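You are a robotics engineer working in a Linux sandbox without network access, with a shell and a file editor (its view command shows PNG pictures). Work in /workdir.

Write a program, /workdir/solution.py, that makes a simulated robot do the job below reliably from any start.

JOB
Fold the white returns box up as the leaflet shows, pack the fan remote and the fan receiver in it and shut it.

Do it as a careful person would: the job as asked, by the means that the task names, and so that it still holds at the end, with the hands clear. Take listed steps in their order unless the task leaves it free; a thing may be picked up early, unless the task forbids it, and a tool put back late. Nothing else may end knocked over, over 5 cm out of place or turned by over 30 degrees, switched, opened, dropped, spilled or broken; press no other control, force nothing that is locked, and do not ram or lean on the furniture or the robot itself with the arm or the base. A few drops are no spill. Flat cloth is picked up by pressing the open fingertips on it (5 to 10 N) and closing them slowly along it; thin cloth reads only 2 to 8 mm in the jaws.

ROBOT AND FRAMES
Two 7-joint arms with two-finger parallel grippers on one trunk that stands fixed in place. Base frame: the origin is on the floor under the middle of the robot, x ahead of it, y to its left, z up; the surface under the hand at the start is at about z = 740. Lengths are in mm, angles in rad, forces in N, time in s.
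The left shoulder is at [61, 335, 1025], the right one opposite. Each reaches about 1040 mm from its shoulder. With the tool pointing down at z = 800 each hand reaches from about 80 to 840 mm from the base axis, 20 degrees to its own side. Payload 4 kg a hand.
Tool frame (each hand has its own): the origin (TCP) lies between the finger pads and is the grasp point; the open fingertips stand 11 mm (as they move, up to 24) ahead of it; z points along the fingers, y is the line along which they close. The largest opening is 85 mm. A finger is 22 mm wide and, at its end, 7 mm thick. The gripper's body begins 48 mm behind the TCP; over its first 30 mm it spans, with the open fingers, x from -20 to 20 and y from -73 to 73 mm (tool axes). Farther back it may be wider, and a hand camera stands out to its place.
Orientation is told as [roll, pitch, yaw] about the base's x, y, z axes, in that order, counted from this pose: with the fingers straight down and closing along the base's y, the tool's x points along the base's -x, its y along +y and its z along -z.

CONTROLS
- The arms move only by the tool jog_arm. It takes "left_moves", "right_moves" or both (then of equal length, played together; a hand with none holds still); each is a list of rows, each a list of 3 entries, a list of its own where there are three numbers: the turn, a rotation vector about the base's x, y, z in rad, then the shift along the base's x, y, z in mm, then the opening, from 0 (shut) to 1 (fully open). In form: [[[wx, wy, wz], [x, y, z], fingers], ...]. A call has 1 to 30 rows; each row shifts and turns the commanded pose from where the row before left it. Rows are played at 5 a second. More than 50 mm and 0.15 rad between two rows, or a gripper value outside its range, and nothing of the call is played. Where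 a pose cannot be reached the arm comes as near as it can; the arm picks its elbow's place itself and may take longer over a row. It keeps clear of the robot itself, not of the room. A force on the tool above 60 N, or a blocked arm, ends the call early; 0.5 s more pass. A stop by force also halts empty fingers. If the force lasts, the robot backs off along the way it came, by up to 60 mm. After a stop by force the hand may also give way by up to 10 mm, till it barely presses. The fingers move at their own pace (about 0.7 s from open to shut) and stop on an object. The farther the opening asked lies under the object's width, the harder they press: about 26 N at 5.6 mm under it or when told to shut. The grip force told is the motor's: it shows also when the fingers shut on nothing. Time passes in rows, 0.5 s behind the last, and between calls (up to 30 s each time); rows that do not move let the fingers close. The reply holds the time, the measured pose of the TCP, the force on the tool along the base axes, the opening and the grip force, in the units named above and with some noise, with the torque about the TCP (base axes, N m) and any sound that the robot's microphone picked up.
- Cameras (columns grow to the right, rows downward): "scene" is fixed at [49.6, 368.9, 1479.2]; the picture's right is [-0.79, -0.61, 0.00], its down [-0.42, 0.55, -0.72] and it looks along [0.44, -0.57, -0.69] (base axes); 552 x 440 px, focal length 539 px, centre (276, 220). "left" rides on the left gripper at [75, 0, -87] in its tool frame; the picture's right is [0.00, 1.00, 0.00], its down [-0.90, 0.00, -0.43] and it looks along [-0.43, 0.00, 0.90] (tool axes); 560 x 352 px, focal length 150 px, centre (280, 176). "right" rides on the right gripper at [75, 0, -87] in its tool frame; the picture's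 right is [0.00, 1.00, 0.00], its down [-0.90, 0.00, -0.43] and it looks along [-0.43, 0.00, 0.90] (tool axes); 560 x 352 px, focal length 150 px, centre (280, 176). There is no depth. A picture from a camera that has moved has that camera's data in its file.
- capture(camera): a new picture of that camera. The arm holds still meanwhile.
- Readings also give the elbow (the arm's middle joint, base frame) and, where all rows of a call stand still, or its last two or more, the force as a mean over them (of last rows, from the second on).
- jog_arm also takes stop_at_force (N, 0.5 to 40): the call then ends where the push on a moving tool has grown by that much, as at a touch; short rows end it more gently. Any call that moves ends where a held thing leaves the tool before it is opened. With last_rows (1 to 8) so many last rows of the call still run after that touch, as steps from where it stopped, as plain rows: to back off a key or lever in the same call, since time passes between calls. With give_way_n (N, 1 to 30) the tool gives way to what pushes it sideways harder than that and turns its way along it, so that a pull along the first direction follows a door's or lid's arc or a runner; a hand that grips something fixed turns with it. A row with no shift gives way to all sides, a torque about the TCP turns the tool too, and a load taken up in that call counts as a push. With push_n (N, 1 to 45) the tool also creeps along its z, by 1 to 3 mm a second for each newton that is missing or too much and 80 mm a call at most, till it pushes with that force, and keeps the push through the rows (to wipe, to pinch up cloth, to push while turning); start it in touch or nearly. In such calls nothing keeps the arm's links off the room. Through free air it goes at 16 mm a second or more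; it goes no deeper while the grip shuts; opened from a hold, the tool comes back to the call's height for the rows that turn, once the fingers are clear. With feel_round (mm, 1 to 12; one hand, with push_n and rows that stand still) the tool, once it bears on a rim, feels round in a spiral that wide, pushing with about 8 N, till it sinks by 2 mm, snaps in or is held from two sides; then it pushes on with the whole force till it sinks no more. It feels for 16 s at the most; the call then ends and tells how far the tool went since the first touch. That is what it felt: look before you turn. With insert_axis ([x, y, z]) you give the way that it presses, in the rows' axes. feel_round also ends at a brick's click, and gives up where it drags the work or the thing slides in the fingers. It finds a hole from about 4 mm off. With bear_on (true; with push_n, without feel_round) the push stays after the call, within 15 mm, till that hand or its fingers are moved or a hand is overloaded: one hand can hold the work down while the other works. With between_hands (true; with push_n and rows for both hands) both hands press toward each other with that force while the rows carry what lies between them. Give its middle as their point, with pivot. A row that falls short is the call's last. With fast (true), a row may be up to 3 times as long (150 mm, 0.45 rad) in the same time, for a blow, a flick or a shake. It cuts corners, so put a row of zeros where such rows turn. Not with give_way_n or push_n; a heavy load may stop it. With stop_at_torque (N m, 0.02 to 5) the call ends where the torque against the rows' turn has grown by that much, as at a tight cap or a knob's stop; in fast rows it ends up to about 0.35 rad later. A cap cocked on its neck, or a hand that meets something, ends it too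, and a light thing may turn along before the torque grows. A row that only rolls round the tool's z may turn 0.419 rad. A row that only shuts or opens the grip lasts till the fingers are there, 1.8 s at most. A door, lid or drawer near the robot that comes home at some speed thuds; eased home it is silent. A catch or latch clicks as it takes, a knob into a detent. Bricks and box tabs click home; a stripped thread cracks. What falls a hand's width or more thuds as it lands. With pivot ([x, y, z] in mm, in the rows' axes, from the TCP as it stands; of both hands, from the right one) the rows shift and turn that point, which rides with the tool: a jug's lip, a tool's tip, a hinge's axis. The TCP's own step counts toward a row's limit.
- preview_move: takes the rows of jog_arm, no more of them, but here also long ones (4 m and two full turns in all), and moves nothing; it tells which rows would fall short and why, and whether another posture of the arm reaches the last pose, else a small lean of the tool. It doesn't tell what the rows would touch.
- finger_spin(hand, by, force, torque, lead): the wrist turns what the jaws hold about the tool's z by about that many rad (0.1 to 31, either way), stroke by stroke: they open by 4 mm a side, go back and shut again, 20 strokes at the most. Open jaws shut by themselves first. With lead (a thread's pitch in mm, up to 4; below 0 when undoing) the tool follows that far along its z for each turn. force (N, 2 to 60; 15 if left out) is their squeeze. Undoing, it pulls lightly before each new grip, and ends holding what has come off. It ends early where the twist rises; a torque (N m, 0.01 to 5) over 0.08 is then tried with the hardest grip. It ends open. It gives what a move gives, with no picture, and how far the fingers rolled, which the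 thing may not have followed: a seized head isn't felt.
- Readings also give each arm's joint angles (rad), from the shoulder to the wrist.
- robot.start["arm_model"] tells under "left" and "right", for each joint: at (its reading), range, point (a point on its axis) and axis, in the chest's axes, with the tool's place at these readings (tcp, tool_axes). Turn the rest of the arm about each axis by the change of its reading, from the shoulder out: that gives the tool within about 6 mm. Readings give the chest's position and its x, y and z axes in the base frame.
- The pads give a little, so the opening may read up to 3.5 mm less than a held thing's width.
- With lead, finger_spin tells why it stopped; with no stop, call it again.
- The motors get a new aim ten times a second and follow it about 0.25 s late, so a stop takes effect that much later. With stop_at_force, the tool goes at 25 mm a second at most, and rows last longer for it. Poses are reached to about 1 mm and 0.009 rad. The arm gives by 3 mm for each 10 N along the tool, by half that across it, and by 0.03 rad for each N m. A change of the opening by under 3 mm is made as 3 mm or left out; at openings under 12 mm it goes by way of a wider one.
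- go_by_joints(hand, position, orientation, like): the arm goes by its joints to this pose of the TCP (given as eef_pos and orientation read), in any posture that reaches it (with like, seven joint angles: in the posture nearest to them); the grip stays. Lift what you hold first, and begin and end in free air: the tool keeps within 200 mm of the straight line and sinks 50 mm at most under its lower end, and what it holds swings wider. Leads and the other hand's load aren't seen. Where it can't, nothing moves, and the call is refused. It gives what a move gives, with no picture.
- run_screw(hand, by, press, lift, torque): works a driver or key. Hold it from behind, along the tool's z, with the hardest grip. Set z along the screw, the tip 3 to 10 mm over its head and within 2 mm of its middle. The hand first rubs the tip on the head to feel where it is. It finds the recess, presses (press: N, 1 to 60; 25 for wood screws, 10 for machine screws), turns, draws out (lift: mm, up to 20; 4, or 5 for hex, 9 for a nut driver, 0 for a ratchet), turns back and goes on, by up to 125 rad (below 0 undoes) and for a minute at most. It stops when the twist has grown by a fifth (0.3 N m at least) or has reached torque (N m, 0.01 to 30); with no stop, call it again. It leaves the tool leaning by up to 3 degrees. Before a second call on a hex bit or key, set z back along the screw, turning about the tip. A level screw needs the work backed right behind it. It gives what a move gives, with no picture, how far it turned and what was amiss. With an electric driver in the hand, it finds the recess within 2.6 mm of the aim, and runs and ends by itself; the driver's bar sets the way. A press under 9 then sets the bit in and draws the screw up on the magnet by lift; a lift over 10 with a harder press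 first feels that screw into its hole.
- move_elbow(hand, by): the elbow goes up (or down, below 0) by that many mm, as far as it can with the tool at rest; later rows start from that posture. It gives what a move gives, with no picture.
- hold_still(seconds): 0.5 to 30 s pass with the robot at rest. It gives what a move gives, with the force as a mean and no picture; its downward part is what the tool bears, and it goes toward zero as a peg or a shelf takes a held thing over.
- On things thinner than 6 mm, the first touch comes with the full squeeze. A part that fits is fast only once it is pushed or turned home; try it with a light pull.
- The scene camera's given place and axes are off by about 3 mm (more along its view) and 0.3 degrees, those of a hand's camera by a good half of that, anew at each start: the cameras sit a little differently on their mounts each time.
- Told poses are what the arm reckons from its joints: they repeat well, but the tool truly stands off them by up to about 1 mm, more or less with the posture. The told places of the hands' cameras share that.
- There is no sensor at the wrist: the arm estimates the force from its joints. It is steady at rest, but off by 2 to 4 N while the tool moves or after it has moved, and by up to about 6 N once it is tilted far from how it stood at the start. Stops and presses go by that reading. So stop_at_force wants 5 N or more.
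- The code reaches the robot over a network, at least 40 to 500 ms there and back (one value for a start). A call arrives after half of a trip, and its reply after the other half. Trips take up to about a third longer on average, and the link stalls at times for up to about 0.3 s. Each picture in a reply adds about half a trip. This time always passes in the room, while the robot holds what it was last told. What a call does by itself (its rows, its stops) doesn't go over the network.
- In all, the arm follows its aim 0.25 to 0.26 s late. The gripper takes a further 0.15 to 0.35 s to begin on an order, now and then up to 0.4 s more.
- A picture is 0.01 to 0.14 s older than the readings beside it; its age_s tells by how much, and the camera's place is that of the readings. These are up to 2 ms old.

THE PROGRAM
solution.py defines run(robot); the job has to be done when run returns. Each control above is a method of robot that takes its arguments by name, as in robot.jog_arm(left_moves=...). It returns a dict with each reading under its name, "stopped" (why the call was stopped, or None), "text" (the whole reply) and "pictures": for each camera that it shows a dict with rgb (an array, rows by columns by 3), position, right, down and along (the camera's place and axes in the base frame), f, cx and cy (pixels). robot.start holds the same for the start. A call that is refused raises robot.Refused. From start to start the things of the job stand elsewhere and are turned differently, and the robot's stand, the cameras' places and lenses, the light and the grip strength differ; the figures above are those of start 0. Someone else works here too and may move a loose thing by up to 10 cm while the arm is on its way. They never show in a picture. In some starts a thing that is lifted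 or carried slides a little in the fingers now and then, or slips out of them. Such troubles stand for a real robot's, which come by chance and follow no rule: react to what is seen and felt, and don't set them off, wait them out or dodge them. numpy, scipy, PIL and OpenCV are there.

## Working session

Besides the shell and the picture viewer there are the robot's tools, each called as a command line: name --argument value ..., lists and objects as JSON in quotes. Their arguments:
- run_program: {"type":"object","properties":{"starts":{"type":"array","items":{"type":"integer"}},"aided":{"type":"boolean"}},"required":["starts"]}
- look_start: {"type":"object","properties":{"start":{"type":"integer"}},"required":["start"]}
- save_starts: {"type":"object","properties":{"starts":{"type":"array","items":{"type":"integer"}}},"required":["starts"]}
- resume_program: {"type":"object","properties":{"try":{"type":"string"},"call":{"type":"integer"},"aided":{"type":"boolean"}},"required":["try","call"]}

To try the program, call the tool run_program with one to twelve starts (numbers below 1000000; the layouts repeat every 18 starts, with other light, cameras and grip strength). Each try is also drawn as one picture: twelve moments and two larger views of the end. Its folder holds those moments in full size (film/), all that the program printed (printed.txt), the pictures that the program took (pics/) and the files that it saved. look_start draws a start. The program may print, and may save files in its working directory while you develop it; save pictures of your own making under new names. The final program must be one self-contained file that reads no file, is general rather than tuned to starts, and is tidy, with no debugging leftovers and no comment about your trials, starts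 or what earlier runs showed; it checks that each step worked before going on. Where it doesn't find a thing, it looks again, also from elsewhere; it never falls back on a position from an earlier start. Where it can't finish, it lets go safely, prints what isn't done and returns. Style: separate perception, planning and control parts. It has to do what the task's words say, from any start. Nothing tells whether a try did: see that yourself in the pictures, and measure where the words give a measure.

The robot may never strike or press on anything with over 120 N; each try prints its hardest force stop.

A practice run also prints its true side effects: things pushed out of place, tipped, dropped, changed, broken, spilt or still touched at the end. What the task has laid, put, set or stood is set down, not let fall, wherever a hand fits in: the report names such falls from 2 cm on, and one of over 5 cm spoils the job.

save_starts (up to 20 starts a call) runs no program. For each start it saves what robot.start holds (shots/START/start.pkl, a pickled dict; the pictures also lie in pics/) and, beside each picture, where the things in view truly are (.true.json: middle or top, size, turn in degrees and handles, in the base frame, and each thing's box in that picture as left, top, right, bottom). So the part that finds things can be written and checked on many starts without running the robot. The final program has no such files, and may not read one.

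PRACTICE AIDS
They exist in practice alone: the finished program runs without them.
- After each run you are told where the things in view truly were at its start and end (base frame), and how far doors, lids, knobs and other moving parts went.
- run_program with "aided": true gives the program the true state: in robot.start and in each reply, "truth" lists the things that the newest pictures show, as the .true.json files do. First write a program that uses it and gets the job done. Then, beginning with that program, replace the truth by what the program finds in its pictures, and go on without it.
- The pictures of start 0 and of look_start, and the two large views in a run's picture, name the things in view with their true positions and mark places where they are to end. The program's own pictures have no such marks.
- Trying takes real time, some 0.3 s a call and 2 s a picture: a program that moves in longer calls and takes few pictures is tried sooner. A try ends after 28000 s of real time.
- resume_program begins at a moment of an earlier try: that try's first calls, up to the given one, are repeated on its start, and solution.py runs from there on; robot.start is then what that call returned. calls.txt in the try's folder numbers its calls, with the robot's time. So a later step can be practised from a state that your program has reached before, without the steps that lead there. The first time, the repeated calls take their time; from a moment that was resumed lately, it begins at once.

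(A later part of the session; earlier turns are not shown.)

```bash
cd /workdir && cat src/a_base.py src/b_see.py
```

```text
"""Folds up the white returns box, packs the fan remote and the fan receiver, and shuts the box.

The file has five parts: geometry, perception, planning, control, and the job that joins them.
Lengths are in mm, angles in degrees, forces in N, speeds in mm/s.
"""
import re
from contextlib import suppress
from dataclasses import dataclass, field, replace

import cv2
import numpy as np
from scipy.spatial.transform import Rotation


# ======================================================================================
# Geometry: the robot, the box and the things to pack
# ======================================================================================

def vec(*values):
    return np.array(values, float)


def unit(vector):
    return np.asarray(vector, float) / np.linalg.norm(vector)


def cos(degrees):
    return np.cos(np.radians(degrees))


def sin(degrees):
    return np.sin(np.radians(degrees))


def turn(axis, degrees):
    """The matrix of a turn about a unit axis."""
    return cv2.Rodrigues(np.radians(degrees) * np.asarray(axis, float))[0]


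def wrap(degrees, period=360):
    return (degrees + period / 2) % period - period / 2


def cuboid(xs, ys, zs):
    return np.array([(x, y, z) for x in xs for y in ys for z in zs], float)


UP = vec(0, 0, 1)
BENCH = 740.0
HANDS = ("left", "right")
OTHER = {"left": "right", "right": "left"}
SHOULDER = {"left": vec(60, 335, 1025), "right": vec(60, -335, 1025)}
WRIST_BEHIND_TCP = 310.0
FULL_OPENING = 85.0
FINGER_HALF_WIDTH = 11.0
TRAVEL_SPEED = 200.0


@dataclass(frozen=True)
class Pose:
    """A pose of the TCP, with the opening of the jaws and the speed on the way there."""
    position: np.ndarray
    axes: np.ndarray
    opening: float
    speed: float = TRAVEL_SPEED

    def moved(self, shift, speed=TRAVEL_SPEED):
        return replace(self, position=self.position + shift, speed=speed)

    def opened(self, opening):
        return replace(self, opening=opening)

    @property
    def wrist(self):
        return self.position - WRIST_BEHIND_TCP * self.axes[:, 2]

    @property
    def tip(self):
        return self.position + fingertip_lead(self.opening) * self.axes[:, 2]


def fingertip_lead(opening):
    """How far the fingertips stand ahead of the TCP; they swing on links of 57.5 mm."""
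    return np.sqrt(57.5 ** 2 - (opening / 2 - 5.7) ** 2) - 33


def pose_in(reading, hand):
    """The pose of a hand as a reply of the robot tells it."""
    axes = Rotation.from_euler("xyz", reading[f"{hand}_orientation"]).as_matrix() @ np.diag([-1.0, 1.0, -1.0])
    return Pose(vec(*reading[f"{hand}_eef_pos"]), axes, min(reading[f"{hand}_width"], FULL_OPENING))


@dataclass(frozen=True)
class Frame:
    """A place on the bench. For the box, u runs across it and v from the front wall to the lid."""
    x: float
    y: float
    yaw: float

    @property
    def axes(self):
        return turn(UP, self.yaw)

    def point(self, local):
        return vec(self.x, self.y, BENCH) + np.asarray(local, float) @ self.axes.T

    def local(self, point):
        return (np.asarray(point, float) - vec(self.x, self.y, BENCH)) @ self.axes

    def moved(self, shift):
        return Frame(self.x + shift[0], self.y + shift[1], self.yaw)

    def at(self, u, v):
        return self.moved(self.axes @ (u, v, 0))

    def distance(self, other):
        return np.hypot(self.x - other.x, self.y - other.y)

    def pose(self, place, back, camera, opening=0.0, contact=(0, 0), speed=TRAVEL_SPEED):
        """The pose that brings a point of the fingertips to a place in this frame.

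        back points from the fingers to the wrist, camera to the side that carries the camera,
        and contact is the point's offset from the middle of the fingertips along tool x and y.
        """
        z = -unit(back)
        x = unit(np.asarray(camera, float) - z * (z @ camera))
        axes = self.axes @ np.column_stack([x, np.cross(z, x), z])
        return Pose(self.point(place) - axes @ vec(*contact, fingertip_lead(opening)), axes, opening, speed)


def leaning(direction, degrees):
    """The upward direction, leant toward a level one."""
    return np.asarray(direction, float) * sin(degrees) + UP * cos(degrees)


ROOM = Frame(0, 0, 0)

# The box is worked on with its lid to the robot's right, so u points at the robot.
AHEAD = vec(-1, 0, 0)
OWN_SIDE = {"left": vec(0, -1, 0), "right": vec(0, 1, 0)}
FLANKS = {"far": -1, "near": 1}
ENDS = {"back": 1, "front": -1}

HALF_CARD = 1.5
HALF_WIDTH, HALF_DEPTH, WALL = 86.5, 76.5, 53.3
EAR_CREASE = 73.2
WALL_TOP = 6.7
INNER_WALL = 52.5
LID_HALF_WIDTH, LID_DEPTH = 82.0, 143.2
TUCK = 44.2
TABS = 2
FRONT_TOP = -HALF_DEPTH - WALL
LID_CREASE = HALF_DEPTH + WALL
FLAP_CREASE = LID_CREASE + LID_DEPTH


@dataclass(frozen=True)
class Panel:
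    """A panel of the flat blank; it folds up about the line through crease, square to outward."""
    parent: str
    crease: tuple
    outward: tuple
    outline: list

    def borders(self):
        """The start, the end and the outward normal of each stretch of the outline."""
        starts = np.array(self.outline, float)
        ends = np.roll(starts, -1, axis=0)
        normals = (ends - starts)[:, ::-1] * (1, -1) / np.linalg.norm(ends - starts, axis=1)[:, None]
        return starts, ends, normals * np.sign((starts[0] - starts.mean(0)) @ normals[0])


def band(start, end, half_width, end_half_width=None):
    end_half_width = end_half_width or half_width
    return [(-half_width, start), (half_width, start), (end_half_width, end), (-end_half_width, end)]


def blank_panels():
    inner = FRONT_TOP - WALL_TOP
    panels = {
        "base": Panel("", (0, 0), (0, 1), band(-HALF_DEPTH, HALF_DEPTH, HALF_WIDTH)),
        "front wall": Panel("base", (0, -HALF_DEPTH), (0, -1), band(-HALF_DEPTH, FRONT_TOP, HALF_WIDTH)),
        "wall top": Panel("front wall", (0, FRONT_TOP), (0, -1), band(FRONT_TOP, inner, HALF_WIDTH)),
        "inner wall": Panel("wall top", (0, inner), (0, -1), band(inner, inner - INNER_WALL, 83)),
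        "back wall": Panel("base", (0, HALF_DEPTH), (0, 1), band(HALF_DEPTH, LID_CREASE, HALF_WIDTH)),
        "lid": Panel("back wall", (0, LID_CREASE), (0, 1), band(LID_CREASE, FLAP_CREASE, LID_HALF_WIDTH)),
        "flap": Panel("lid", (0, FLAP_CREASE), (0, 1), band(FLAP_CREASE, FLAP_CREASE + TUCK, 76, 66)),
    }
    rim = HALF_WIDTH + WALL
    side = [(HALF_WIDTH, -EAR_CREASE), (rim, -EAR_CREASE), (rim, EAR_CREASE), (HALF_WIDTH, EAR_CREASE)]
    ear = [(88.3, EAR_CREASE), (138.5, EAR_CREASE), (138.5, 118), (130.5, 132), (88.3, 132)]
    wing = [(82, 133), (95, 140), (113, 160), (126, 181), (126, 245), (82, 264)]
    for flank, su in FLANKS.items():
        panels[f"{flank} side"] = Panel("base", (su * HALF_WIDTH, 0), (su, 0), [(su * u, v) for u, v in side])
        panels[f"{flank} wing"] = Panel("lid", (su * LID_HALF_WIDTH, 0), (su, 0), [(su * u, v) for u, v in wing])
        for end, sv in ENDS.items():
            panels[f"{flank} {end} ear"] = Panel(f"{flank} side", (0, sv * EAR_CREASE), (0, sv),
                                                 [(su * u, sv * v) for u, v in ear])
    return panels


PANELS = blank_panels()


@dataclass(frozen=True)
class Box:
    """Where the box is and how far each crease is folded.

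    While the lid is pressed on the bench (lid_down), the back wall's crease tips the tray instead.
    """
    frame: Frame
    angles: dict = field(default_factory=lambda: dict.fromkeys(PANELS, 0.0))
    lid_down: bool = False

    @property
    def lid_rise(self):
        """By how much the lid stands open."""
        return 180 - self.angles["back wall"] - self.angles["lid"]

    def folded(self, angles):
        return replace(self, angles={**self.angles, **angles})

    def placements(self):
        """For each panel, the turn and the shift that take it from the flat blank to the base frame."""
        def fold(outer, name, degrees):
            panel = PANELS[name]
            matrix = turn((panel.outward[1], -panel.outward[0], 0), degrees)
            crease = vec(*panel.crease, HALF_CARD)
            return outer[0] @ matrix, outer[0] @ (crease - matrix @ crease) + outer[1]

        lying = self.frame.axes, self.frame.point((0, 0, 0))
        placed = {"": fold(lying, "back wall", -self.angles["back wall"] if self.lid_down else 0)}
        for name, panel in PANELS.items():
            placed[name] = fold(placed[panel.parent], name, self.angles[name])
        return {name: placed[name] for name in PANELS}

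    def outlines(self, z=HALF_CARD):
        """The corners of each panel in the base frame, at a depth z in the card."""
        return [np.array([(u, v, z) for u, v in PANELS[name].outline]) @ matrix.T + shift
                for name, (matrix, shift) in self.placements().items()]

    def corners(self):
        return np.vstack(self.outlines())


@dataclass(frozen=True)
class Item:
    """A thing to pack, as it lies. Its place is a frame whose first axis runs along its length.

    marks are the pale patches on its top: their middle along its length, half their length and half
    their width. berths are its places in the box: u, v, and the u at which the jaws fit in there.
    """
    name: str
    colour: str
    length: float
    width: float
    height: float
    marks: tuple
    berths: tuple
    place: Frame = ROOM

    def at(self, place):
        return replace(self, place=place)

    def tumbled(self):
        """The item as it lies face down, and as it stands on its side."""
        return replace(self, marks=()), replace(self, marks=(), width=self.height, height=self.width)

    def corners(self):
        return self.place.point(cuboid((-0.5, 0.5), (-0.5, 0.5), (0, 1)) * (self.length, self.width, self.height))

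    def mark_corners(self):
        return [self.place.point(cuboid((middle - along, middle + along), (-across, across), (self.height,)))
                for middle, along, across in self.marks]

    def covered_points(self):
        grid = cuboid(np.linspace(-0.5, 0.5, 13), np.linspace(-0.5, 0.5, 5), (0,))
        return self.place.point(grid * (self.length, self.width, 0))


BUTTONS = tuple((middle, 6.7, 15) for middle in range(-42, 31, 18))
RECEIVER = Item("fan receiver", "blue", 94, 50, 18, marks=((0, 32.5, 20),), berths=((23, 40, 2),))
REMOTE = Item("fan remote", "black", 118, 45, 17, marks=(*BUTTONS, (49, 3, 10)), berths=((-10, -14, -44), (2, 42, 2)))
ITEMS = (RECEIVER, REMOTE)


class StepFailed(Exception):
    """A step went wrong and may be tried again."""


class GaveUp(Exception):
    """A step went wrong too often."""


# ======================================================================================
# Perception
# ======================================================================================

MAP_CORNER, MAP_SIZE = (140, -820), (780, 1300)
ITEM_AREA = cuboid((230, 850), (-450, 440), (0,))
TUMBLE_AREA = cuboid((-110, 110), (-290, HALF_DEPTH), (0,))
FINE = 3
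FAIR_MATCH, GOOD_MATCH = 0.36, 0.5


def ramp(values, zero, one):
    return np.clip((values - zero) / (one - zero), 0, 1)


def disc(diameter):
    return cv2.getStructuringElement(cv2.MORPH_ELLIPSE, (diameter, diameter))


def fill(canvas, points, value):
    """Fills the convex hull of some points, given in pixels."""
    cv2.fillConvexPoly(canvas, cv2.convexHull(np.int32(np.round(points * 16))), value, shift=4)


def hand_parts(opening):
    """Convex bodies that hold a gripper, its camera and the arm behind them, in tool axes."""
    fingers = [np.vstack([cuboid((-13, 13), side * (opening / 2 + vec(-2, 10)), (fingertip_lead(opening) + 2, -15)),
                          cuboid((-22, 22), side * vec(8, 50 + 0.3 * opening), (-48,))]) for side in (-1, 1)]
    palm = np.vstack([cuboid((-23, 23), (-70, 70), (-45,)), cuboid((-34, 34), (-70, 70), (-66, -80))])
    body = [palm, cuboid((20, 104), (-26, 26), (-62, -112))]
    return fingers + body + [cuboid((-50, 50), (-50, 50), (-z, -z - 40)) for z in range(80, 340, 40)]


@dataclass(frozen=True)
class Calibration:
    """How far a camera sits off its told place, in its own axes, and how warm card and wood look to it."""
    mount_error: tuple = (0, 0, 0)
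    white: float = 0.0
    wood: float = 1.0


class View:
    """A picture of a hand's camera, with maps from 0 to 1 of what each pixel looks like."""

    def __init__(self, picture, reading, calibration):
        self.axes = np.column_stack([picture["right"], picture["down"], picture["along"]])
        self.position = vec(*picture["position"]) + self.axes @ calibration.mount_error
        self.focal, self.centre = picture["f"], vec(picture["cx"], picture["cy"]) - 0.5
        rgb = np.float32(picture["rgb"])
        self.seen = self.clear_of_robot(rgb.shape[:2], reading)

        light = rgb.mean(axis=2)
        warmth = (rgb[..., 0] - rgb[..., 2]) / (light + 60)
        self.warmth = (warmth - calibration.white) / (calibration.wood - calibration.white)
        self.brightness = light / np.median(light[self.seen > 0])
        thin_lines = 1 - light / (cv2.morphologyEx(light, cv2.MORPH_CLOSE, disc(7)) + 1)
        beside_pale = light / (cv2.dilate(light, disc(11)) + 1)

        self.not_wood = ramp(self.warmth, 0.72, 0.22)
        self.card = self.not_wood * ramp(thin_lines, 0.5, 0.12) * ramp(self.brightness, 0.2, 0.35)
        self.blue = ramp(self.warmth, -0.15, -0.6)
        self.black = self.not_wood * ramp(beside_pale, 0.8, 0.45) * ramp(self.warmth, -0.9, -0.55)

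    def clear_of_robot(self, shape, reading):
        seen = np.ones(shape, np.float32)
        for hand in HANDS:
            pose = pose_in(reading, hand)
            for part in hand_parts(pose.opening):
                corners = pose.position + part @ pose.axes.T
                if ((corners - self.position) @ self.axes[:, 2]).min() > 15:
                    fill(seen, self.project(corners), 0)
        seen[round(0.7 * shape[0]):] = 0
        return seen

    def project(self, points):
        local = (points - self.position) @ self.axes
        return np.clip(self.focal * local[..., :2] / np.maximum(local[..., 2:], 1), -2000, 2000) + self.centre

    def from_above(self, image, height, step):
        """A map of the picture laid out on a level plane; rows run along x and columns along y."""
        x, y = np.meshgrid(*(np.arange(0, size, step) + corner for corner, size in zip(MAP_CORNER, MAP_SIZE)),
                           indexing="ij")
        pixels = np.float32(self.project(np.dstack([x, y, np.full(x.shape, BENCH + height)])))
        return cv2.remap(np.float32(image), pixels, None, cv2.INTER_LINEAR)


def bench_map(views, surface, height, step):
    """From above: 1 where the views show this surface, -1 where not, 0 where they can't tell."""
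    votes = sum(view.from_above((2 * getattr(view, surface) - 1) * view.seen, height, step) for view in views)
    return votes / np.maximum(sum(view.from_above(view.seen, height, step) for view in views), 1)


def nearest_view(views, place):
    return min(views, key=lambda view: np.linalg.norm(view.position - place.point((0, 0, 0))))


def map_pixels(points, step):
    return (points[:, :2] - MAP_CORNER)[:, ::-1] / step


def stencil(shapes, yaw, step, radius):
    """Shapes that lie round the origin, turned and drawn from above."""
    canvas = np.zeros((2 * radius + 1,) * 2, np.float32)
    for shape in shapes:
        fill(canvas, (shape @ turn(UP, yaw).T)[:, 1::-1] / step + radius, 1)
    return canvas


def contrast(votes, inner, outer):
    """For each place of two stencils on a map: by how much the map is higher under the first, up to 1."""
    return cv2.filter2D(votes, -1, inner / inner.sum() - outer / outer.sum(), borderType=cv2.BORDER_CONSTANT) / 2


def outline_contrast(votes, inside):
    return contrast(votes, inside - cv2.erode(inside, disc(5)), cv2.dilate(inside, disc(9)) - inside)


def search(scores_at, yaws, step, allowed=None):
    """The frame with the highest score over all places and yaws."""
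    _, (column, row), yaw = max((*cv2.minMaxLoc(scores_at(yaw), allowed)[1::2], yaw) for yaw in yaws)
    return Frame(MAP_CORNER[0] + row * step, MAP_CORNER[1] + column * step, yaw)


class Comparison:
    """Compares drawings of a model with a map of a view, by their edges, in a window round some points."""

    def __init__(self, view, image, points, margin, backdrop=0):
        pixels = view.project(points)
        size = np.array(image.shape[::-1])
        self.corner = np.clip(pixels.min(0) - margin, 0, size - 8).astype(int)
        end = np.clip(pixels.max(0) + margin, self.corner + 8, size).astype(int)
        window = np.s_[self.corner[1]:end[1], self.corner[0]:end[0]]
        self.view, self.image, self.seen = view, np.float32(image[window]), view.seen[window]
        self.backdrop = backdrop

    def drawing(self, shapes):
        """The picture of convex shapes, each given with its value and painted over the earlier ones."""
        canvas = np.full(np.multiply(self.image.shape, FINE), 255 * self.backdrop, np.uint8)
        for corners, value in shapes:
            fill(canvas, (self.view.project(corners) - self.corner + 0.5) * FINE - 0.5, 255 * value)
        return cv2.resize(canvas, self.image.shape[::-1], interpolation=cv2.INTER_AREA) / np.float32(255)

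    def edges(self, image, blur):
        image = cv2.GaussianBlur(image * self.seen, (0, 0), blur)
        return ((image - cv2.GaussianBlur(image, (0, 0), 2 * blur)) * self.seen).ravel()

    def misfit(self, shapes, blur):
        return self.edges(self.drawing(shapes) - self.image, blur)

    def cost(self, shapes):
        return np.square(self.misfit(shapes, 1.5)).sum()

    def match(self, shapes):
        """The share of the drawing's edges that the picture bears out, away from the robot's outline."""
        clear = cv2.erode(self.seen, disc(9)).ravel()
        expected = self.edges(self.drawing(shapes), 1.2) * clear
        return expected @ self.edges(self.image, 1.2) / (expected @ expected + 1)


def settle(misfit, values, steps, blurs):
    """Adjusts values till the misfit is least, from coarse to fine; steps are worth about a pixel each."""
    values = np.array(values, float)
    for blur in blurs:
        residual = misfit(values, blur)
        for _ in range(5):
            slopes = np.array([misfit(values + step / 2, blur) - misfit(values - step / 2, blur) for step in np.diag(steps)])
            change = -np.linalg.solve(slopes @ slopes.T + 0.02 / blur ** 3 * np.eye(len(steps)), slopes @ residual)
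            change *= min(1, 2 * blur / (np.abs(change).max() + 1e-6))
            trials = [(misfit(values + gain * change * steps, blur), gain) for gain in (1, 2.2)]
            better, gain = min(trials, key=lambda trial: trial[0] @ trial[0])
            if better @ better >= residual @ residual:
                break
            values, residual = values + gain * change * steps, better
            if gain * np.abs(change).max() < 0.1 * blur:
                break
    return values


def measure_mount_error(pictures, reading, hand):
    """How far a camera sits off its told place, in its own axes, from how it sees its open fingers.

    The reading goes with the last picture. The other pictures only add a brighter background.
    """
    view, pose = View(pictures[-1], reading, Calibration()), pose_in(reading, hand)
    view.seen[:], told = 1, view.position
    pads = [cuboid((-11.7, 10.3), side * vec(42.5, 50), (9.4, -30)) for side in (-1, 1)]
    backs = [cuboid((-8.2, 6.8), side * vec(42.5, 55.5), (2.4, -30)) for side in (-1, 1)]
    fingers = [(pose.position + part @ pose.axes.T, 0) for part in pads + backs]
    light = np.max([picture["rgb"].mean(axis=2) for picture in pictures], axis=0)
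    comparison = Comparison(view, light, pose.position + cuboid((-11, 11), (-52, 52), (9,)) @ pose.axes.T, 9, backdrop=1)
    comparison.image = ramp(comparison.image, 0, np.percentile(comparison.image, 70))

    def misfit(error, blur):
        view.position = told + view.axes @ error
        return comparison.misfit(fingers, blur)

    error = settle(misfit, (0, 0, 0), (0.8, 0.8, 1.5), (3, 2, 1, 1))
    view.position = told + view.axes @ error
    return error if comparison.match(fingers) > FAIR_MATCH else None


def calibrate(pictures, reading, hand):
    """A camera's calibration, or None. The last picture shows the whole bench, which is mostly bare."""
    view = View(pictures[-1], reading, Calibration())
    warmth = view.warmth[(view.seen > 0) & (view.brightness > 0.5)]
    wood = np.percentile(warmth, 70)
    white = np.median(np.append(warmth[warmth < wood - 0.2], wood - 0.33))
    error = measure_mount_error(pictures, reading, hand)
    return None if error is None else Calibration(tuple(error), float(white), float(wood))


# ---------------------------------------------------------------- the box

BORDERS = {name: panel.borders() for name, panel in PANELS.items()}


def lie_on_panel(name, points):
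    starts, _, normals = BORDERS[name]
    return (points[:, :2] @ normals.T < (starts * normals).sum(axis=1)).all(axis=1)


def cut_edges(name):
    """The corners and the normals of short pieces of a panel's brown cut edges, in the flat blank."""
    pieces, directions = [], []
    for start, end, normal in zip(*BORDERS[name]):
        stations = np.linspace(start, end, int(np.linalg.norm(end - start) // 18) + 2)
        for ends in zip(stations, stations[1:]):
            beyond = np.mean(ends, axis=0)[None] + 0.8 * normal
            if not any(lie_on_panel(other, beyond)[0] for other in PANELS):
                pieces.append([(*point, z) for point in ends for z in (0, 2 * HALF_CARD)])
                directions.append((*normal, 0))
    return np.reshape(pieces, (-1, 4, 3)), np.reshape(directions, (-1, 3))


CUT_EDGES = {name: cut_edges(name) for name in PANELS}


def box_shapes(box, eye):
    """What a camera at eye sees of the box: white panels, and the cut edges that face it unhidden."""
    placed = box.placements()
    pieces = np.vstack([CUT_EDGES[name][0] @ matrix.T + shift for name, (matrix, shift) in placed.items()])
    normals = np.vstack([CUT_EDGES[name][1] @ matrix.T for name, (matrix, _) in placed.items()])
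    sights = pieces.mean(axis=1) - eye
    visible = (sights * normals).sum(axis=1) < 0
    for name, (matrix, shift) in placed.items():
        origin, rays = (eye - shift) @ matrix, sights @ matrix
        way = (HALF_CARD - origin[2]) / (rays[:, 2] + 1e-9)
        visible &= ~((0 < way) & (way < 0.9999) & lie_on_panel(name, origin + way[:, None] * rays))
    slabs = map(np.vstack, zip(box.outlines(0), box.outlines(2 * HALF_CARD)))
    return [(slab, 1) for slab in slabs] + [(piece, 0) for piece in pieces[visible]]


def fit_box(view, guesses, creases):
    """The box that best explains a view, with how well it matches.

    The fit starts from each guess. It adjusts the box's place and the named creases.
    """
    comparison = Comparison(view, view.card, np.vstack([box.corners() for box in guesses]), 45)

    def cost(box):
        return comparison.cost(box_shapes(box, view.position))

    def refined(box, names, blurs):
        def changed(values):
            return replace(box, frame=Frame(*values[:3])).folded(dict(zip(names, values[3:])))

        return changed(settle(lambda values, blur: comparison.misfit(box_shapes(changed(values), view.position), blur),
                              [box.frame.x, box.frame.y, box.frame.yaw, *(box.angles[name] for name in names)],
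                              [2, 2, 0.7] + [2.5] * len(names), blurs))

    starts = [*guesses, *(refined(guess, [], (5, 2.5)) for guess in guesses)]
    box = min((refined(start, creases, (2.5, 1.5)) for start in starts), key=cost)
    for name in creases:
        rival = min((box.folded({name: angle}) for angle in range(0, 121, 6)), key=cost)
        box = min(box, rival, key=cost)
    box = refined(box, creases, (1.5, 1))
    return box, comparison.match(box_shapes(box, view.position))


def search_box(views, shape):
    """A box that is folded like shape, at the place on the whole bench where it fits best."""
    step = 5
    votes, outlines = bench_map(views, "card", HALF_CARD, step), replace(shape, frame=ROOM).outlines()
    frame = search(lambda yaw: outline_contrast(votes, stencil(outlines, yaw, step, 72)), range(0, 360, 5), step)
    return replace(shape, frame=frame)


def find_blank(views):
    """The flat blank, or None."""
    rough = search_box(views, Box(ROOM))
    box, match = fit_box(nearest_view(views, rough.frame.at(0, 60)), [rough], [])
    return box if match > FAIR_MATCH else None


def find_box(view, guesses, creases):
    """The box with the named creases measured, or None. Where no guess fits well, it is searched for."""
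    box, match = fit_box(view, guesses, creases)
    if match < GOOD_MATCH:
        frame = search_box([view], guesses[0]).frame
        box, match = fit_box(view, [box, *(replace(guess, frame=frame) for guess in guesses)], creases)
    return box if match > FAIR_MATCH else None


# ---------------------------------------------------------------- the items and other things

def search_item(views, kind, area):
    """The place within an area where an item's colour, its pale marks and its outline fit best."""
    step = 2
    colour, not_wood = (bench_map(views, surface, kind.height, step) for surface in (kind.colour, "not_wood"))
    allowed = np.zeros(colour.shape, np.uint8)
    fill(allowed, map_pixels(area, step), 1)

    def scores(yaw):
        body, marks = (stencil(shapes, yaw, step, 38) for shapes in ([kind.corners()], kind.mark_corners()))
        if not kind.marks:
            return outline_contrast(colour, body)
        rim = cv2.erode(body, disc(3)) * (1 - marks)
        return contrast(colour, rim, marks) + 0.4 * outline_contrast(not_wood, body)

    return search(scores, range(0, 360, 5), step, allowed)


def fit_item(views, kind, area):
    """An item as it is seen, with how well it matches. Its marks repeat, so shifted places compete."""
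    rough = search_item(views, kind, area)
    view = nearest_view(views, rough)
    comparison = Comparison(view, getattr(view, kind.colour), kind.at(rough).corners(), 40)

    def shapes(place):
        item = kind.at(place)
        return [(item.corners(), 1)] + [(mark, 0) for mark in item.mark_corners()]

    def refined(place):
        return Frame(*settle(lambda values, blur: comparison.misfit(shapes(Frame(*values)), blur),
                             [place.x, place.y, place.yaw], [1.5, 1.5, 2], (1.5, 1)))

    place = refined(rough)
    rivals = [replace(place.at(shift, 0), yaw=place.yaw + flip) for shift in range(-24, 25, 6) for flip in (0, 180)]
    place = refined(min(rivals, key=lambda rival: comparison.cost(shapes(rival))))
    return kind.at(place), comparison.match(shapes(place))


def find_item(views, kind):
    """The item where it lies face up, or None."""
    item, match = fit_item(views, kind, ITEM_AREA)
    return item if match > FAIR_MATCH else None


def find_tumbled_item(views, kind, frame):
    """The item where it has tumbled off the front wall of the box in this frame, or None."""
    fits = [fit_item(views, posture, frame.point(TUMBLE_AREA)) for posture in kind.tumbled()]
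    item, match = max(fits, key=lambda fit: fit[1])
    return item if match > GOOD_MATCH else None


def find_clutter(views, known):
    """Points where the views show no bare bench, apart from the outlines of known things."""
    step = 5
    covered = np.uint8(bench_map(views, "not_wood", 0, step) > 0)
    explained = np.zeros_like(covered)
    for outline in known:
        fill(explained, map_pixels(outline, step), 1)
    covered = cv2.morphologyEx(covered & ~cv2.dilate(explained, disc(9)), cv2.MORPH_OPEN, disc(7))
    return np.insert(np.argwhere(covered) * step + vec(*MAP_CORNER), 2, BENCH, axis=1)
```

```bash
cd /workdir && cat src/c_plan.py src/e_job.py
```

```text
# ======================================================================================
# Planning
# ======================================================================================

WORK_X_RANGE = (400, 470)
WORK_Y = 10
LEAFLET_ROOM = 190
SURE_BENCH_X = 355
WRIST_REACH = (262, 715)
SURVEY_SHIFTS = ((0, 0), (90, -70), (-50, 70), (90, 70), (-50, -70))
LOW_CARRY, HIGH_CARRY = 26, 74
BEFORE_BOX = -150


def room_around(frame, half_length, half_width, points):
    """How far points keep from a rectangle round a frame's origin; below zero where one lies in it."""
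    along, across, _ = np.abs(frame.local(points)).T
    return np.min(np.maximum(along - half_length, across - half_width), initial=np.inf)


def is_near(frame, goal, distance, angle, period=360):
    return frame.distance(goal) < distance and abs(wrap(frame.yaw - goal.yaw, period)) < angle


# ---------------------------------------------------------------- reach and viewpoints

def reach_margin(hand, pose):
    distance = np.linalg.norm(pose.wrist - SHOULDER[hand])
    return min(distance - WRIST_REACH[0], WRIST_REACH[1] - distance)


def within_reach(hand, pose):
    """The pose, shifted toward the shoulder or away from it as far as the arm needs."""
    offset = pose.wrist - SHOULDER[hand]
    nearest, farthest = np.sqrt(np.maximum((np.array(WRIST_REACH) + (15, -15)) ** 2 - offset[2] ** 2, 0))
    level = np.linalg.norm(offset[:2])
    return pose.moved(vec(*offset[:2], 0) / level * (np.clip(level, nearest, farthest) - level))


def reaching_lean(hand, point):
    """The way from the fingers to the wrist: upright where the arm can reach so, else leaning."""
    offset = (point - SHOULDER[hand]) * (1, 1, 0)
    distance = np.linalg.norm(offset)
    reachable = np.clip(distance, WRIST_REACH[0] + 35, WRIST_REACH[1] - 45)
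    return offset / distance * (reachable - distance) + UP * WRIST_BEHIND_TCP


def survey_poses(attempt):
    """Poses from which the two cameras see the whole bench; each attempt has other ones."""
    dx, dy = SURVEY_SHIFTS[attempt % len(SURVEY_SHIFTS)]
    return {hand: ROOM.pose((410 + dx, y + dy, 250), leaning((-1, 0, 0), 20), (1, 0, 0), FULL_OPENING)
            for hand, y in (("left", 170), ("right", -250))}


def box_viewpoints(hand, frame, v):
    """Poses for a look at the box from over v, the best one first."""
    return [within_reach(hand, frame.pose((u, v, z), leaning(OWN_SIDE[hand], 8), AHEAD, FULL_OPENING))
            for u, z in ((35, 170), (10, 260), (80, 220))]


def item_viewpoint(place):
    return within_reach("left", ROOM.pose((place.x - 45, place.y, 125), UP, (1, 0, 0), FULL_OPENING))


# ---------------------------------------------------------------- where the box goes

def work_frame(clutter):
    """The place for folding: within reach of both hands, and with room for them before the leaflet."""
    x, y, _ = clutter.T
    leaflet = np.min(x[(x > 500) & (-330 < y) & (y < 200)], initial=np.inf)
    return Frame(float(np.clip(leaflet - LEAFLET_ROOM, *WORK_X_RANGE)), WORK_Y, 180)


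def slide_path(start, goal):
    """Places of the box on its way: first it is turned and brought in line, then slid along the bench."""
    middle = (0, 55, 0)
    first, last = start.point(middle), goal.point(middle)
    corner = vec(last[0], first[1] + 0.2 * (last[1] - first[1]), BENCH)
    swing = wrap(goal.yaw - start.yaw)
    stations = [(first + t * (corner - first), start.yaw + t * swing) for t in np.linspace(0, 1, 5)]
    stations += [(corner + t * (last - corner), goal.yaw) for t in (0.5, 1)]
    return [Frame(*(point - turn(UP, yaw) @ middle)[:2], yaw) for point, yaw in stations]


def slide_spots(box):
    """The v at which each hand presses to slide the box: as far apart as the bench and the folds allow.

    Once the back wall is folded only the floor is pressed, since pressing the lid too would flatten it.
    """
    spots = {"left": -172 if box.angles["inner wall"] < 10 else 0}
    if box.angles["back wall"] < 10:
        spots["right"] = next((v for v in (295, 255, 215) if box.frame.point((0, v, 0))[0] > SURE_BENCH_X), 160)
    return spots


def slide_tracks(start, goal, spots):
    """The tracks of fingertips that press on the card at these spots and take it to a goal.

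    They go somewhat beyond the goal, since the card lags. The one that has less far to go presses less.
    """
    points = {hand: np.array([frame.point((0, v, 0)) for frame in slide_path(start, goal)]) for hand, v in spots.items()}
    steps = {hand: np.linalg.norm(np.diff(track, axis=0), axis=1) + 1 for hand, track in points.items()}
    tracks = {}
    for hand, track in points.items():
        way, share = track[-1] - track[0], steps[hand] / np.max(list(steps.values()), axis=0)
        track = track + np.outer(np.linspace(0, 1, len(track)), way * (0.1 + 4 / max(np.linalg.norm(way), 8)))
        track[:, 2] += 0.5 - 7.5 * np.append(share, share[-1]) ** 2
        tracks[hand] = [ROOM.pose(ROOM.local(point), reaching_lean(hand, point), (1, 0, 0)) for point in track]
    return tracks


# ---------------------------------------------------------------- where the items go

@dataclass(frozen=True)
class Transfer:
    """A move of an item to a goal, as poses: over its middle, taking it, on the way, and setting it down."""
    item: Item
    goal: Frame
    hover: Pose
    grip: Pose
    way: list
    release: Pose


def plan_transfer(item, stations, along, cramped=False):
    """The move through stations, each a place and a height, with the item held along mm from its middle."""
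    def holding(place, height, lean, along):
        facing_ahead = replace(place, yaw=wrap(place.yaw, 180))
        return facing_ahead.pose((along, 0, height + 6 + FINGER_HALF_WIDTH * sin(abs(lean))),
                                 leaning((1, 0, 0), lean), (1, 0, 0), item.width - 8)

    def margin(lean):
        return min(reach_margin("left", holding(*station, lean, along)) for station in stations)

    leans = (0, -8, 8, -15, 15)
    lean = next((lean for lean in leans if margin(lean) > 0), max(leans, key=margin))
    rise, room = (60, 12) if cramped else (item.height + 4, 24)
    hover = holding(stations[0][0], rise, lean, 0).opened(item.width + room)
    grip, *way, release = (holding(*station, lean, along) for station in stations)
    return Transfer(item, stations[-1][0], hover, grip, way, release)


def is_in_the_way(item, work):
    """Whether the item lies nearer than the flat blank and the fingers at its end reach."""
    return work.local(item.corners())[:, 1].max() > -228


def parking_transfer(item, obstacles, work):
    """The move to the nearest free place to the left of the work place."""
    spots = [Frame(work.x + dx, work.y + dy, 0) for dx in range(-40, 241, 20) for dy in (270, 300)]
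    free = [spot for spot in spots if room_around(spot, item.length / 2, item.width / 2, obstacles) > 32]
    if not free:
        raise StepFailed(f"there is no room to put the {item.name} aside")
    place, goal = item.place, min(free, key=item.place.distance)
    return plan_transfer(item, [(place, 0), (place, LOW_CARRY), (goal, LOW_CARRY), (goal, 14), (goal, 0)], 0)


def is_over_floor(place, frame):
    u, v, _ = frame.local(place.point((0, 0, 0)))
    return abs(u) < HALF_WIDTH and abs(v) < HALF_DEPTH


def lies_inside(item, frame):
    """Whether the item lies on the box's floor, clear of where the wings and the flap come down."""
    u, v, _ = frame.local(item.corners()).T
    return np.abs(u).max() < 79 and -63 < v.min() and v.max() < 76


def crowds_the_box(place, frame):
    """Whether an item lies so close beside the box that the gripper has no room to take it."""
    tray = frame.point(cuboid(np.linspace(-88, 88, 12), np.linspace(-78, 130, 12), (0,)))
    return not is_over_floor(place, frame) and room_around(place, 55, 66, tray) < 0


def free_berth(item, frame, obstacles):
    """The first berth in which the item and the fingers beside it keep clear of obstacles, or None."""
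    for u, v, held_at in item.berths:
        if min(room_around(frame.at(u, v), item.length / 2, item.width / 2, obstacles),
               room_around(frame.at(held_at, v), FINGER_HALF_WIDTH, item.width / 2 + 11, obstacles)) > 0.5:
            return u, v, held_at
    return None


def packing_transfer(item, frame, berth):
    """The move into a berth. The item is carried low, and lifted only to get over the front wall."""
    u, v, held_at = berth
    place, goal, inside = item.place, frame.at(u, v), is_over_floor(item.place, frame)
    own_u, own_v, _ = frame.local(place.point((0, 0, 0)))
    if own_v < BEFORE_BOX:
        before = frame.at(u, BEFORE_BOX)
        approach = [(place, LOW_CARRY), (frame.at(own_u, BEFORE_BOX), LOW_CARRY), (before, LOW_CARRY), (before, HIGH_CARRY)]
    else:
        approach = [(place, HIGH_CARRY)]
    stations = [(place, 2 * HALF_CARD * inside), *approach, (goal, HIGH_CARRY), (goal, 48), (goal, 2 * HALF_CARD)]
    return plan_transfer(item, stations, u - held_at, cramped=inside)


# ======================================================================================
# The job
# ======================================================================================

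ATTEMPTS = 6
LOCKED = {"front wall": 90, "wall top": 86, "inner wall": 94, "far side": 89, "near side": 89}


class Scene:
    """What is known of the bench. The methods move a camera to where it can see, and look."""

    def __init__(self, arms):
        self.arms = arms
        self.pictures = {hand: [arms.robot.start["pictures"][hand]] for hand in HANDS}
        self.calibrations = {}
        self.box = self.clutter = None
        self.items = {}
        self.maybe_tumbled = set()
        self.outcomes = []

    def picture(self, hand):
        return self.arms.robot.capture(camera=hand)["pictures"][hand]

    def view(self, hand):
        return View(self.picture(hand), self.arms.reading, self.calibrations[hand])

    def survey(self, attempt):
        """Calibrates the cameras, then finds the blank, the items and whatever else is on the bench."""
        self.arms.turn_cameras_ahead(survey_poses(attempt))
        views = []
        for hand in HANDS:
            self.pictures[hand].append(self.picture(hand))
            self.calibrations[hand] = calibrate(self.pictures[hand], self.arms.reading, hand)
            if self.calibrations[hand] is None:
                raise StepFailed(f"the {hand} camera does not see its fingers")
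            views.append(View(self.pictures[hand][-1], self.arms.reading, self.calibrations[hand]))
        self.box = self.box or find_blank(views)
        self.items = {kind: self.items.get(kind) or find_item(views, kind) for kind in ITEMS}
        if not (self.box and all(self.items.values())):
            raise StepFailed("not everything is to be seen")
        self.clutter = find_clutter(views, self.box.outlines() + [item.corners() for item in self.items.values()])

    def expect(self, *outcomes):
        """Names the angles that creases may have at the next look, the likeliest outcome first."""
        self.outcomes = outcomes

    def look_at_box(self, hand, v):
        """Measures the box's place, and the creases whose angles are expected to have changed."""
        guesses = [self.box.folded(outcome) for outcome in (*self.outcomes, {})]
        creases = list(self.outcomes[0]) if self.outcomes else []
        for pose in box_viewpoints(hand, self.box.frame, v):
            self.arms.go({hand: pose})
            box = find_box(self.view(hand), guesses, creases)
            if box:
                self.box, self.outcomes = box, []
                return
        raise StepFailed("the box is not to be seen")

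    def look_at_item(self, kind):
        """The item, measured from close by. If it is not where it was, it is looked for from elsewhere."""
        for attempt in range(len(SURVEY_SHIFTS)):
            expected = self.items[kind].place
            self.arms.go({"left": item_viewpoint(expected)}, height=110)
            item = self.spot(kind)
            if not item:
                self.maybe_tumbled.add(kind)
                self.arms.go({"left": survey_poses(attempt)["left"]})
                self.spot(kind)
            elif item.place.distance(expected) < 60:
                return item
        raise StepFailed(f"the {kind.name} is not to be seen")

    def spot(self, kind):
        """The item as the left camera sees it from where it is, or None."""
        views = [self.view("left")]
        item = find_item(views, kind)
        if not item and kind in self.maybe_tumbled:
            item = find_tumbled_item(views, kind, self.box.frame)
        self.items[kind] = item or self.items[kind]
        return item

    def points_of_others(self, kind):
        return np.vstack([item.covered_points() for other, item in self.items.items() if other != kind])


class Job:
    """The steps of the job. Each one looks, acts, and looks again; it returns whether it has worked."""

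    def __init__(self, robot):
        self.arms = Arms(robot)
        self.scene = Scene(self.arms)
        self.work = self.pinned = None

    @property
    def frame(self):
        return self.scene.box.frame

    @property
    def angles(self):
        return self.scene.box.angles

    def steps(self):
        return [
            ("find the blank, the leaflet and the things to pack", self.survey),
            ("clear the work place", self.clear_work_place),
            ("lay the blank ready", self.lay_ready),
            *[(f"fold up the {flank} side", self.side, flank) for flank in FLANKS],
            *[(f"fold in the {flank} {end} ear", self.ear, flank, end) for end in ENDS for flank in FLANKS],
            *[(f"stand the {flank} side upright", self.upright, flank) for flank in FLANKS],
            ("fold up the front wall", self.front_wall),
            ("roll the inner wall over and lock it", self.inner_wall),
            ("fold up the back wall", self.back_wall),
            *[(f"fold in the {flank} wing", self.wing, flank) for flank in FLANKS],
            ("fold in the flap", self.flap),
            *[(f"pack the {kind.name}", self.pack, kind) for kind in ITEMS],
            ("shut the lid", self.shut),
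        ]

    def carry_out(self, step, *arguments):
        """Runs a step till it has worked. After a mishap the hands first get clear of the work."""
        reason = "it did not come out right"
        for attempt in range(ATTEMPTS):
            try:
                if step(attempt, *arguments):
                    return
            except StepFailed as failure:
                reason = str(failure)
                self.let_go()
        raise GaveUp(reason)

    def let_go(self):
        """Frees the jaws and lifts the working hand off first, while the other still holds the card."""
        for hand in sorted(HANDS, key=lambda hand: bool(self.pinned) and hand == self.pinned[0]):
            opening = self.arms.measured(hand).opening
            with suppress(StepFailed):
                if 3 < opening < FULL_OPENING - 3:
                    self.arms.set_opening(hand, min(opening + 10, FULL_OPENING))
            with suppress(StepFailed):
                self.arms.lift([hand], 150)
        self.note_pin(None)

    def note_pin(self, pinned):
        self.pinned = pinned
        if self.scene.box:
            self.scene.box = replace(self.scene.box, lid_down=bool(pinned) and pinned[1] > HALF_DEPTH)

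    def unpin(self):
        if self.pinned:
            self.arms.lift([self.pinned[0]], 130 if self.scene.box.lid_down else 100)
            self.note_pin(None)

    def pin(self, hand, v, lean, look_from):
        """Has one hand hold the card down at v, while the other one looks from over look_from."""
        if self.pinned == (hand, v):
            return
        self.unpin()
        self.scene.look_at_box(OTHER[hand], look_from)
        if not is_near(self.frame, self.work, 35, 10):
            self.slide_to_work_place(slide_spots(self.scene.box))
            raise StepFailed("the box does not stay at the work place")
        before = self.frame
        pin_card(self.arms, hand, before, v, lean)
        self.note_pin((hand, v))
        self.scene.look_at_box(OTHER[hand], look_from)
        if not is_near(self.frame, before, 12, 5):
            raise StepFailed("the box moved before it was held")

    # ---------------------------------------------------------------- getting ready

    def survey(self, attempt):
        self.scene.survey(attempt)
        self.work = work_frame(self.scene.clutter)
        return True

    def clear_work_place(self, attempt):
        items = self.scene.items

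        def in_the_way():
            return [kind for kind in ITEMS if is_in_the_way(items[kind], self.work)]

        for kind in sorted(in_the_way(), key=lambda kind: -items[kind].place.y):
            item = self.scene.look_at_item(kind)
            obstacles = np.vstack([self.scene.clutter, self.scene.points_of_others(kind)])
            self.move_item(kind, parking_transfer(item, obstacles, self.work))
            self.scene.look_at_item(kind)
        return not in_the_way()

    def move_item(self, kind, transfer):
        self.arms.go({"left": transfer.hover}, height=80)
        item = self.scene.spot(kind)
        if not (item and is_near(item.place, transfer.item.place, 8, 10, period=180)):
            raise StepFailed(f"the {kind.name} does not stay where it was seen")
        pick_up(self.arms, transfer)
        self.scene.items[kind] = item.at(transfer.goal)
        carry(self.arms, transfer)

    def lay_ready(self, attempt):
        self.scene.look_at_box("right", 100)
        self.slide_to_work_place(slide_spots(self.scene.box))
        return is_near(self.frame, self.work, 12, 3.5)

    def slide_to_work_place(self, spots):
        slide_card(self.arms, slide_tracks(self.frame, self.work, spots))
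        self.scene.box = replace(self.scene.box, frame=self.work)
        self.arms.go({"left": fingertip(self.work, "left", (0, -150, 130), 15)})
        self.scene.look_at_box("right", 110)

    # ---------------------------------------------------------------- folding

    def side(self, attempt, flank):
        name = f"{flank} side"
        self.pin("left", -45, 25, 110)
        self.scene.expect({name: 83})
        fold_side(self.arms, self.frame, FLANKS[flank], 8 + 4 * attempt, flat=self.angles[name] < 15)
        self.scene.look_at_box("right", 110)
        return self.angles[name] > 72

    def ear(self, attempt, flank, end):
        name, sv = f"{flank} {end} ear", ENDS[end]
        hand = "right" if end == "back" else "left"
        self.pin(OTHER[hand], -45 * sv, 25, 110 * sv)
        self.scene.expect({name: 89, f"{flank} side": 68})
        fold_ear(self.arms, hand, self.frame, FLANKS[flank], sv, 3 * attempt)
        self.scene.look_at_box(hand, 110 * sv)
        return self.angles[name] > 78

    def upright(self, attempt, flank):
        name = f"{flank} side"
        self.pin("right", 45, 25, -110)
        self.scene.expect({name: 83})
        straighten_side(self.arms, self.frame, FLANKS[flank], 4 + 3 * attempt, 2 * attempt)
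        self.scene.look_at_box("left", -110)
        return self.angles[name] > 78

    def front_wall(self, attempt):
        self.pin("right", 45, 25, -110)
        self.scene.expect({"front wall": 45, "inner wall": 54}, {"front wall": 0, "inner wall": 26})
        raise_front_wall(self.arms, self.frame, flat=self.angles["front wall"] + self.angles["inner wall"] < 12)
        self.scene.look_at_box("left", -110)
        return self.angles["front wall"] > 25

    def inner_wall(self, attempt):
        self.pin("right", 45, 25, -110)
        self.scene.expect(LOCKED, {"front wall": 51, "wall top": 39, "inner wall": 72})
        roll_inner_wall(self.arms, self.frame)
        lock_front_wall(self.arms, self.frame)
        self.scene.look_at_box("left", -110)
        stands = self.angles["front wall"] > 80
        if stands:
            self.scene.box = self.scene.box.folded(LOCKED)
        return stands and (self.arms.clicks >= TABS or attempt > 0)

    def back_wall(self, attempt):
        self.pin("left", 10, 15, 200)
        self.scene.expect({"back wall": 22, "flap": 16})
        raise_back_wall(self.arms, self.frame)
        self.scene.look_at_box("right", 260)
        return self.angles["back wall"] > 12

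    def wing(self, attempt, flank):
        name = f"{flank} wing"
        self.pin("left", 155, 28, 270)
        self.scene.expect({name: 90})
        fold_wing(self.arms, self.frame, FLANKS[flank], 1 + 4 * attempt, flat=self.angles[name] < 15)
        self.scene.look_at_box("right", 270)
        return self.angles[name] > 85

    def flap(self, attempt):
        self.pin("left", 155, 28, 270)
        self.scene.expect({"flap": 53})
        fold_flap(self.arms, self.frame, 112 + 10 * attempt)
        self.scene.look_at_box("right", 270)
        return self.angles["flap"] > 42

    # ---------------------------------------------------------------- packing and shutting

    def pack(self, attempt, kind):
        if self.pinned or attempt:
            self.arms.go({"right": fingertip(self.frame, "right", (0, 340, 170), 15)})
            self.unpin()
            self.scene.expect({"back wall": 25})
            self.scene.look_at_box("left", 0)
        for other in ITEMS:
            if attempt and other != kind:
                self.scene.look_at_item(other)
        item = self.scene.look_at_item(kind)
        if self.is_packed(kind):
            return True
        berth = free_berth(item, self.frame, self.scene.points_of_others(kind))
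        if not berth:
            raise StepFailed("there is no room for it in the box")
        if crowds_the_box(item.place, self.frame):
            self.work = self.frame.at(0, 50)
            self.slide_to_work_place({"left": berth[1]})
            return False
        self.move_item(kind, packing_transfer(item, self.frame, berth))
        self.scene.look_at_box("left", 0)
        self.scene.look_at_item(kind)
        return self.is_packed(kind)

    def is_packed(self, kind):
        """Whether the item lies well in the box and leaves room for those that come after it."""
        item, later = self.scene.items[kind], ITEMS[ITEMS.index(kind) + 1:]
        leaves_room = all(free_berth(other, self.frame, item.covered_points()) for other in later)
        return leaves_room and lies_inside(item, self.frame)

    def shut(self, attempt):
        if self.scene.outcomes:
            self.scene.look_at_box("left", -140)
        closing = Closing(self.arms, self.frame)
        self.scene.expect(*({"back wall": wall, "lid": lid, "flap": flap}
                            for wall, lid, flap in ((88, 92, 88), (87, 78, 92), (75, 70, 55), (45, 45, 55))))
        if self.scene.box.lid_rise < 20:
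            closing.reach_lid()
        else:
            closing.bring_over()
            closing.tuck_flap()
        closing.press_shut(8 + 4 * attempt)
        closing.let_go()
        self.arms.wait(3)
        self.scene.look_at_box("left", -140)
        return self.scene.box.lid_rise < 6 and self.angles["flap"] > 60


def run(robot):
    job = Job(robot)
    steps = job.steps()
    for index, (name, *step) in enumerate(steps):
        try:
            job.carry_out(*step)
        except Exception as failure:
            job.let_go()
            print(f"Could not {name}: {failure}.")
            print("Not done: " + "; ".join(name for name, *_ in steps[index:]) + ".")
            return
    print("The box is folded, packed and shut.")
```

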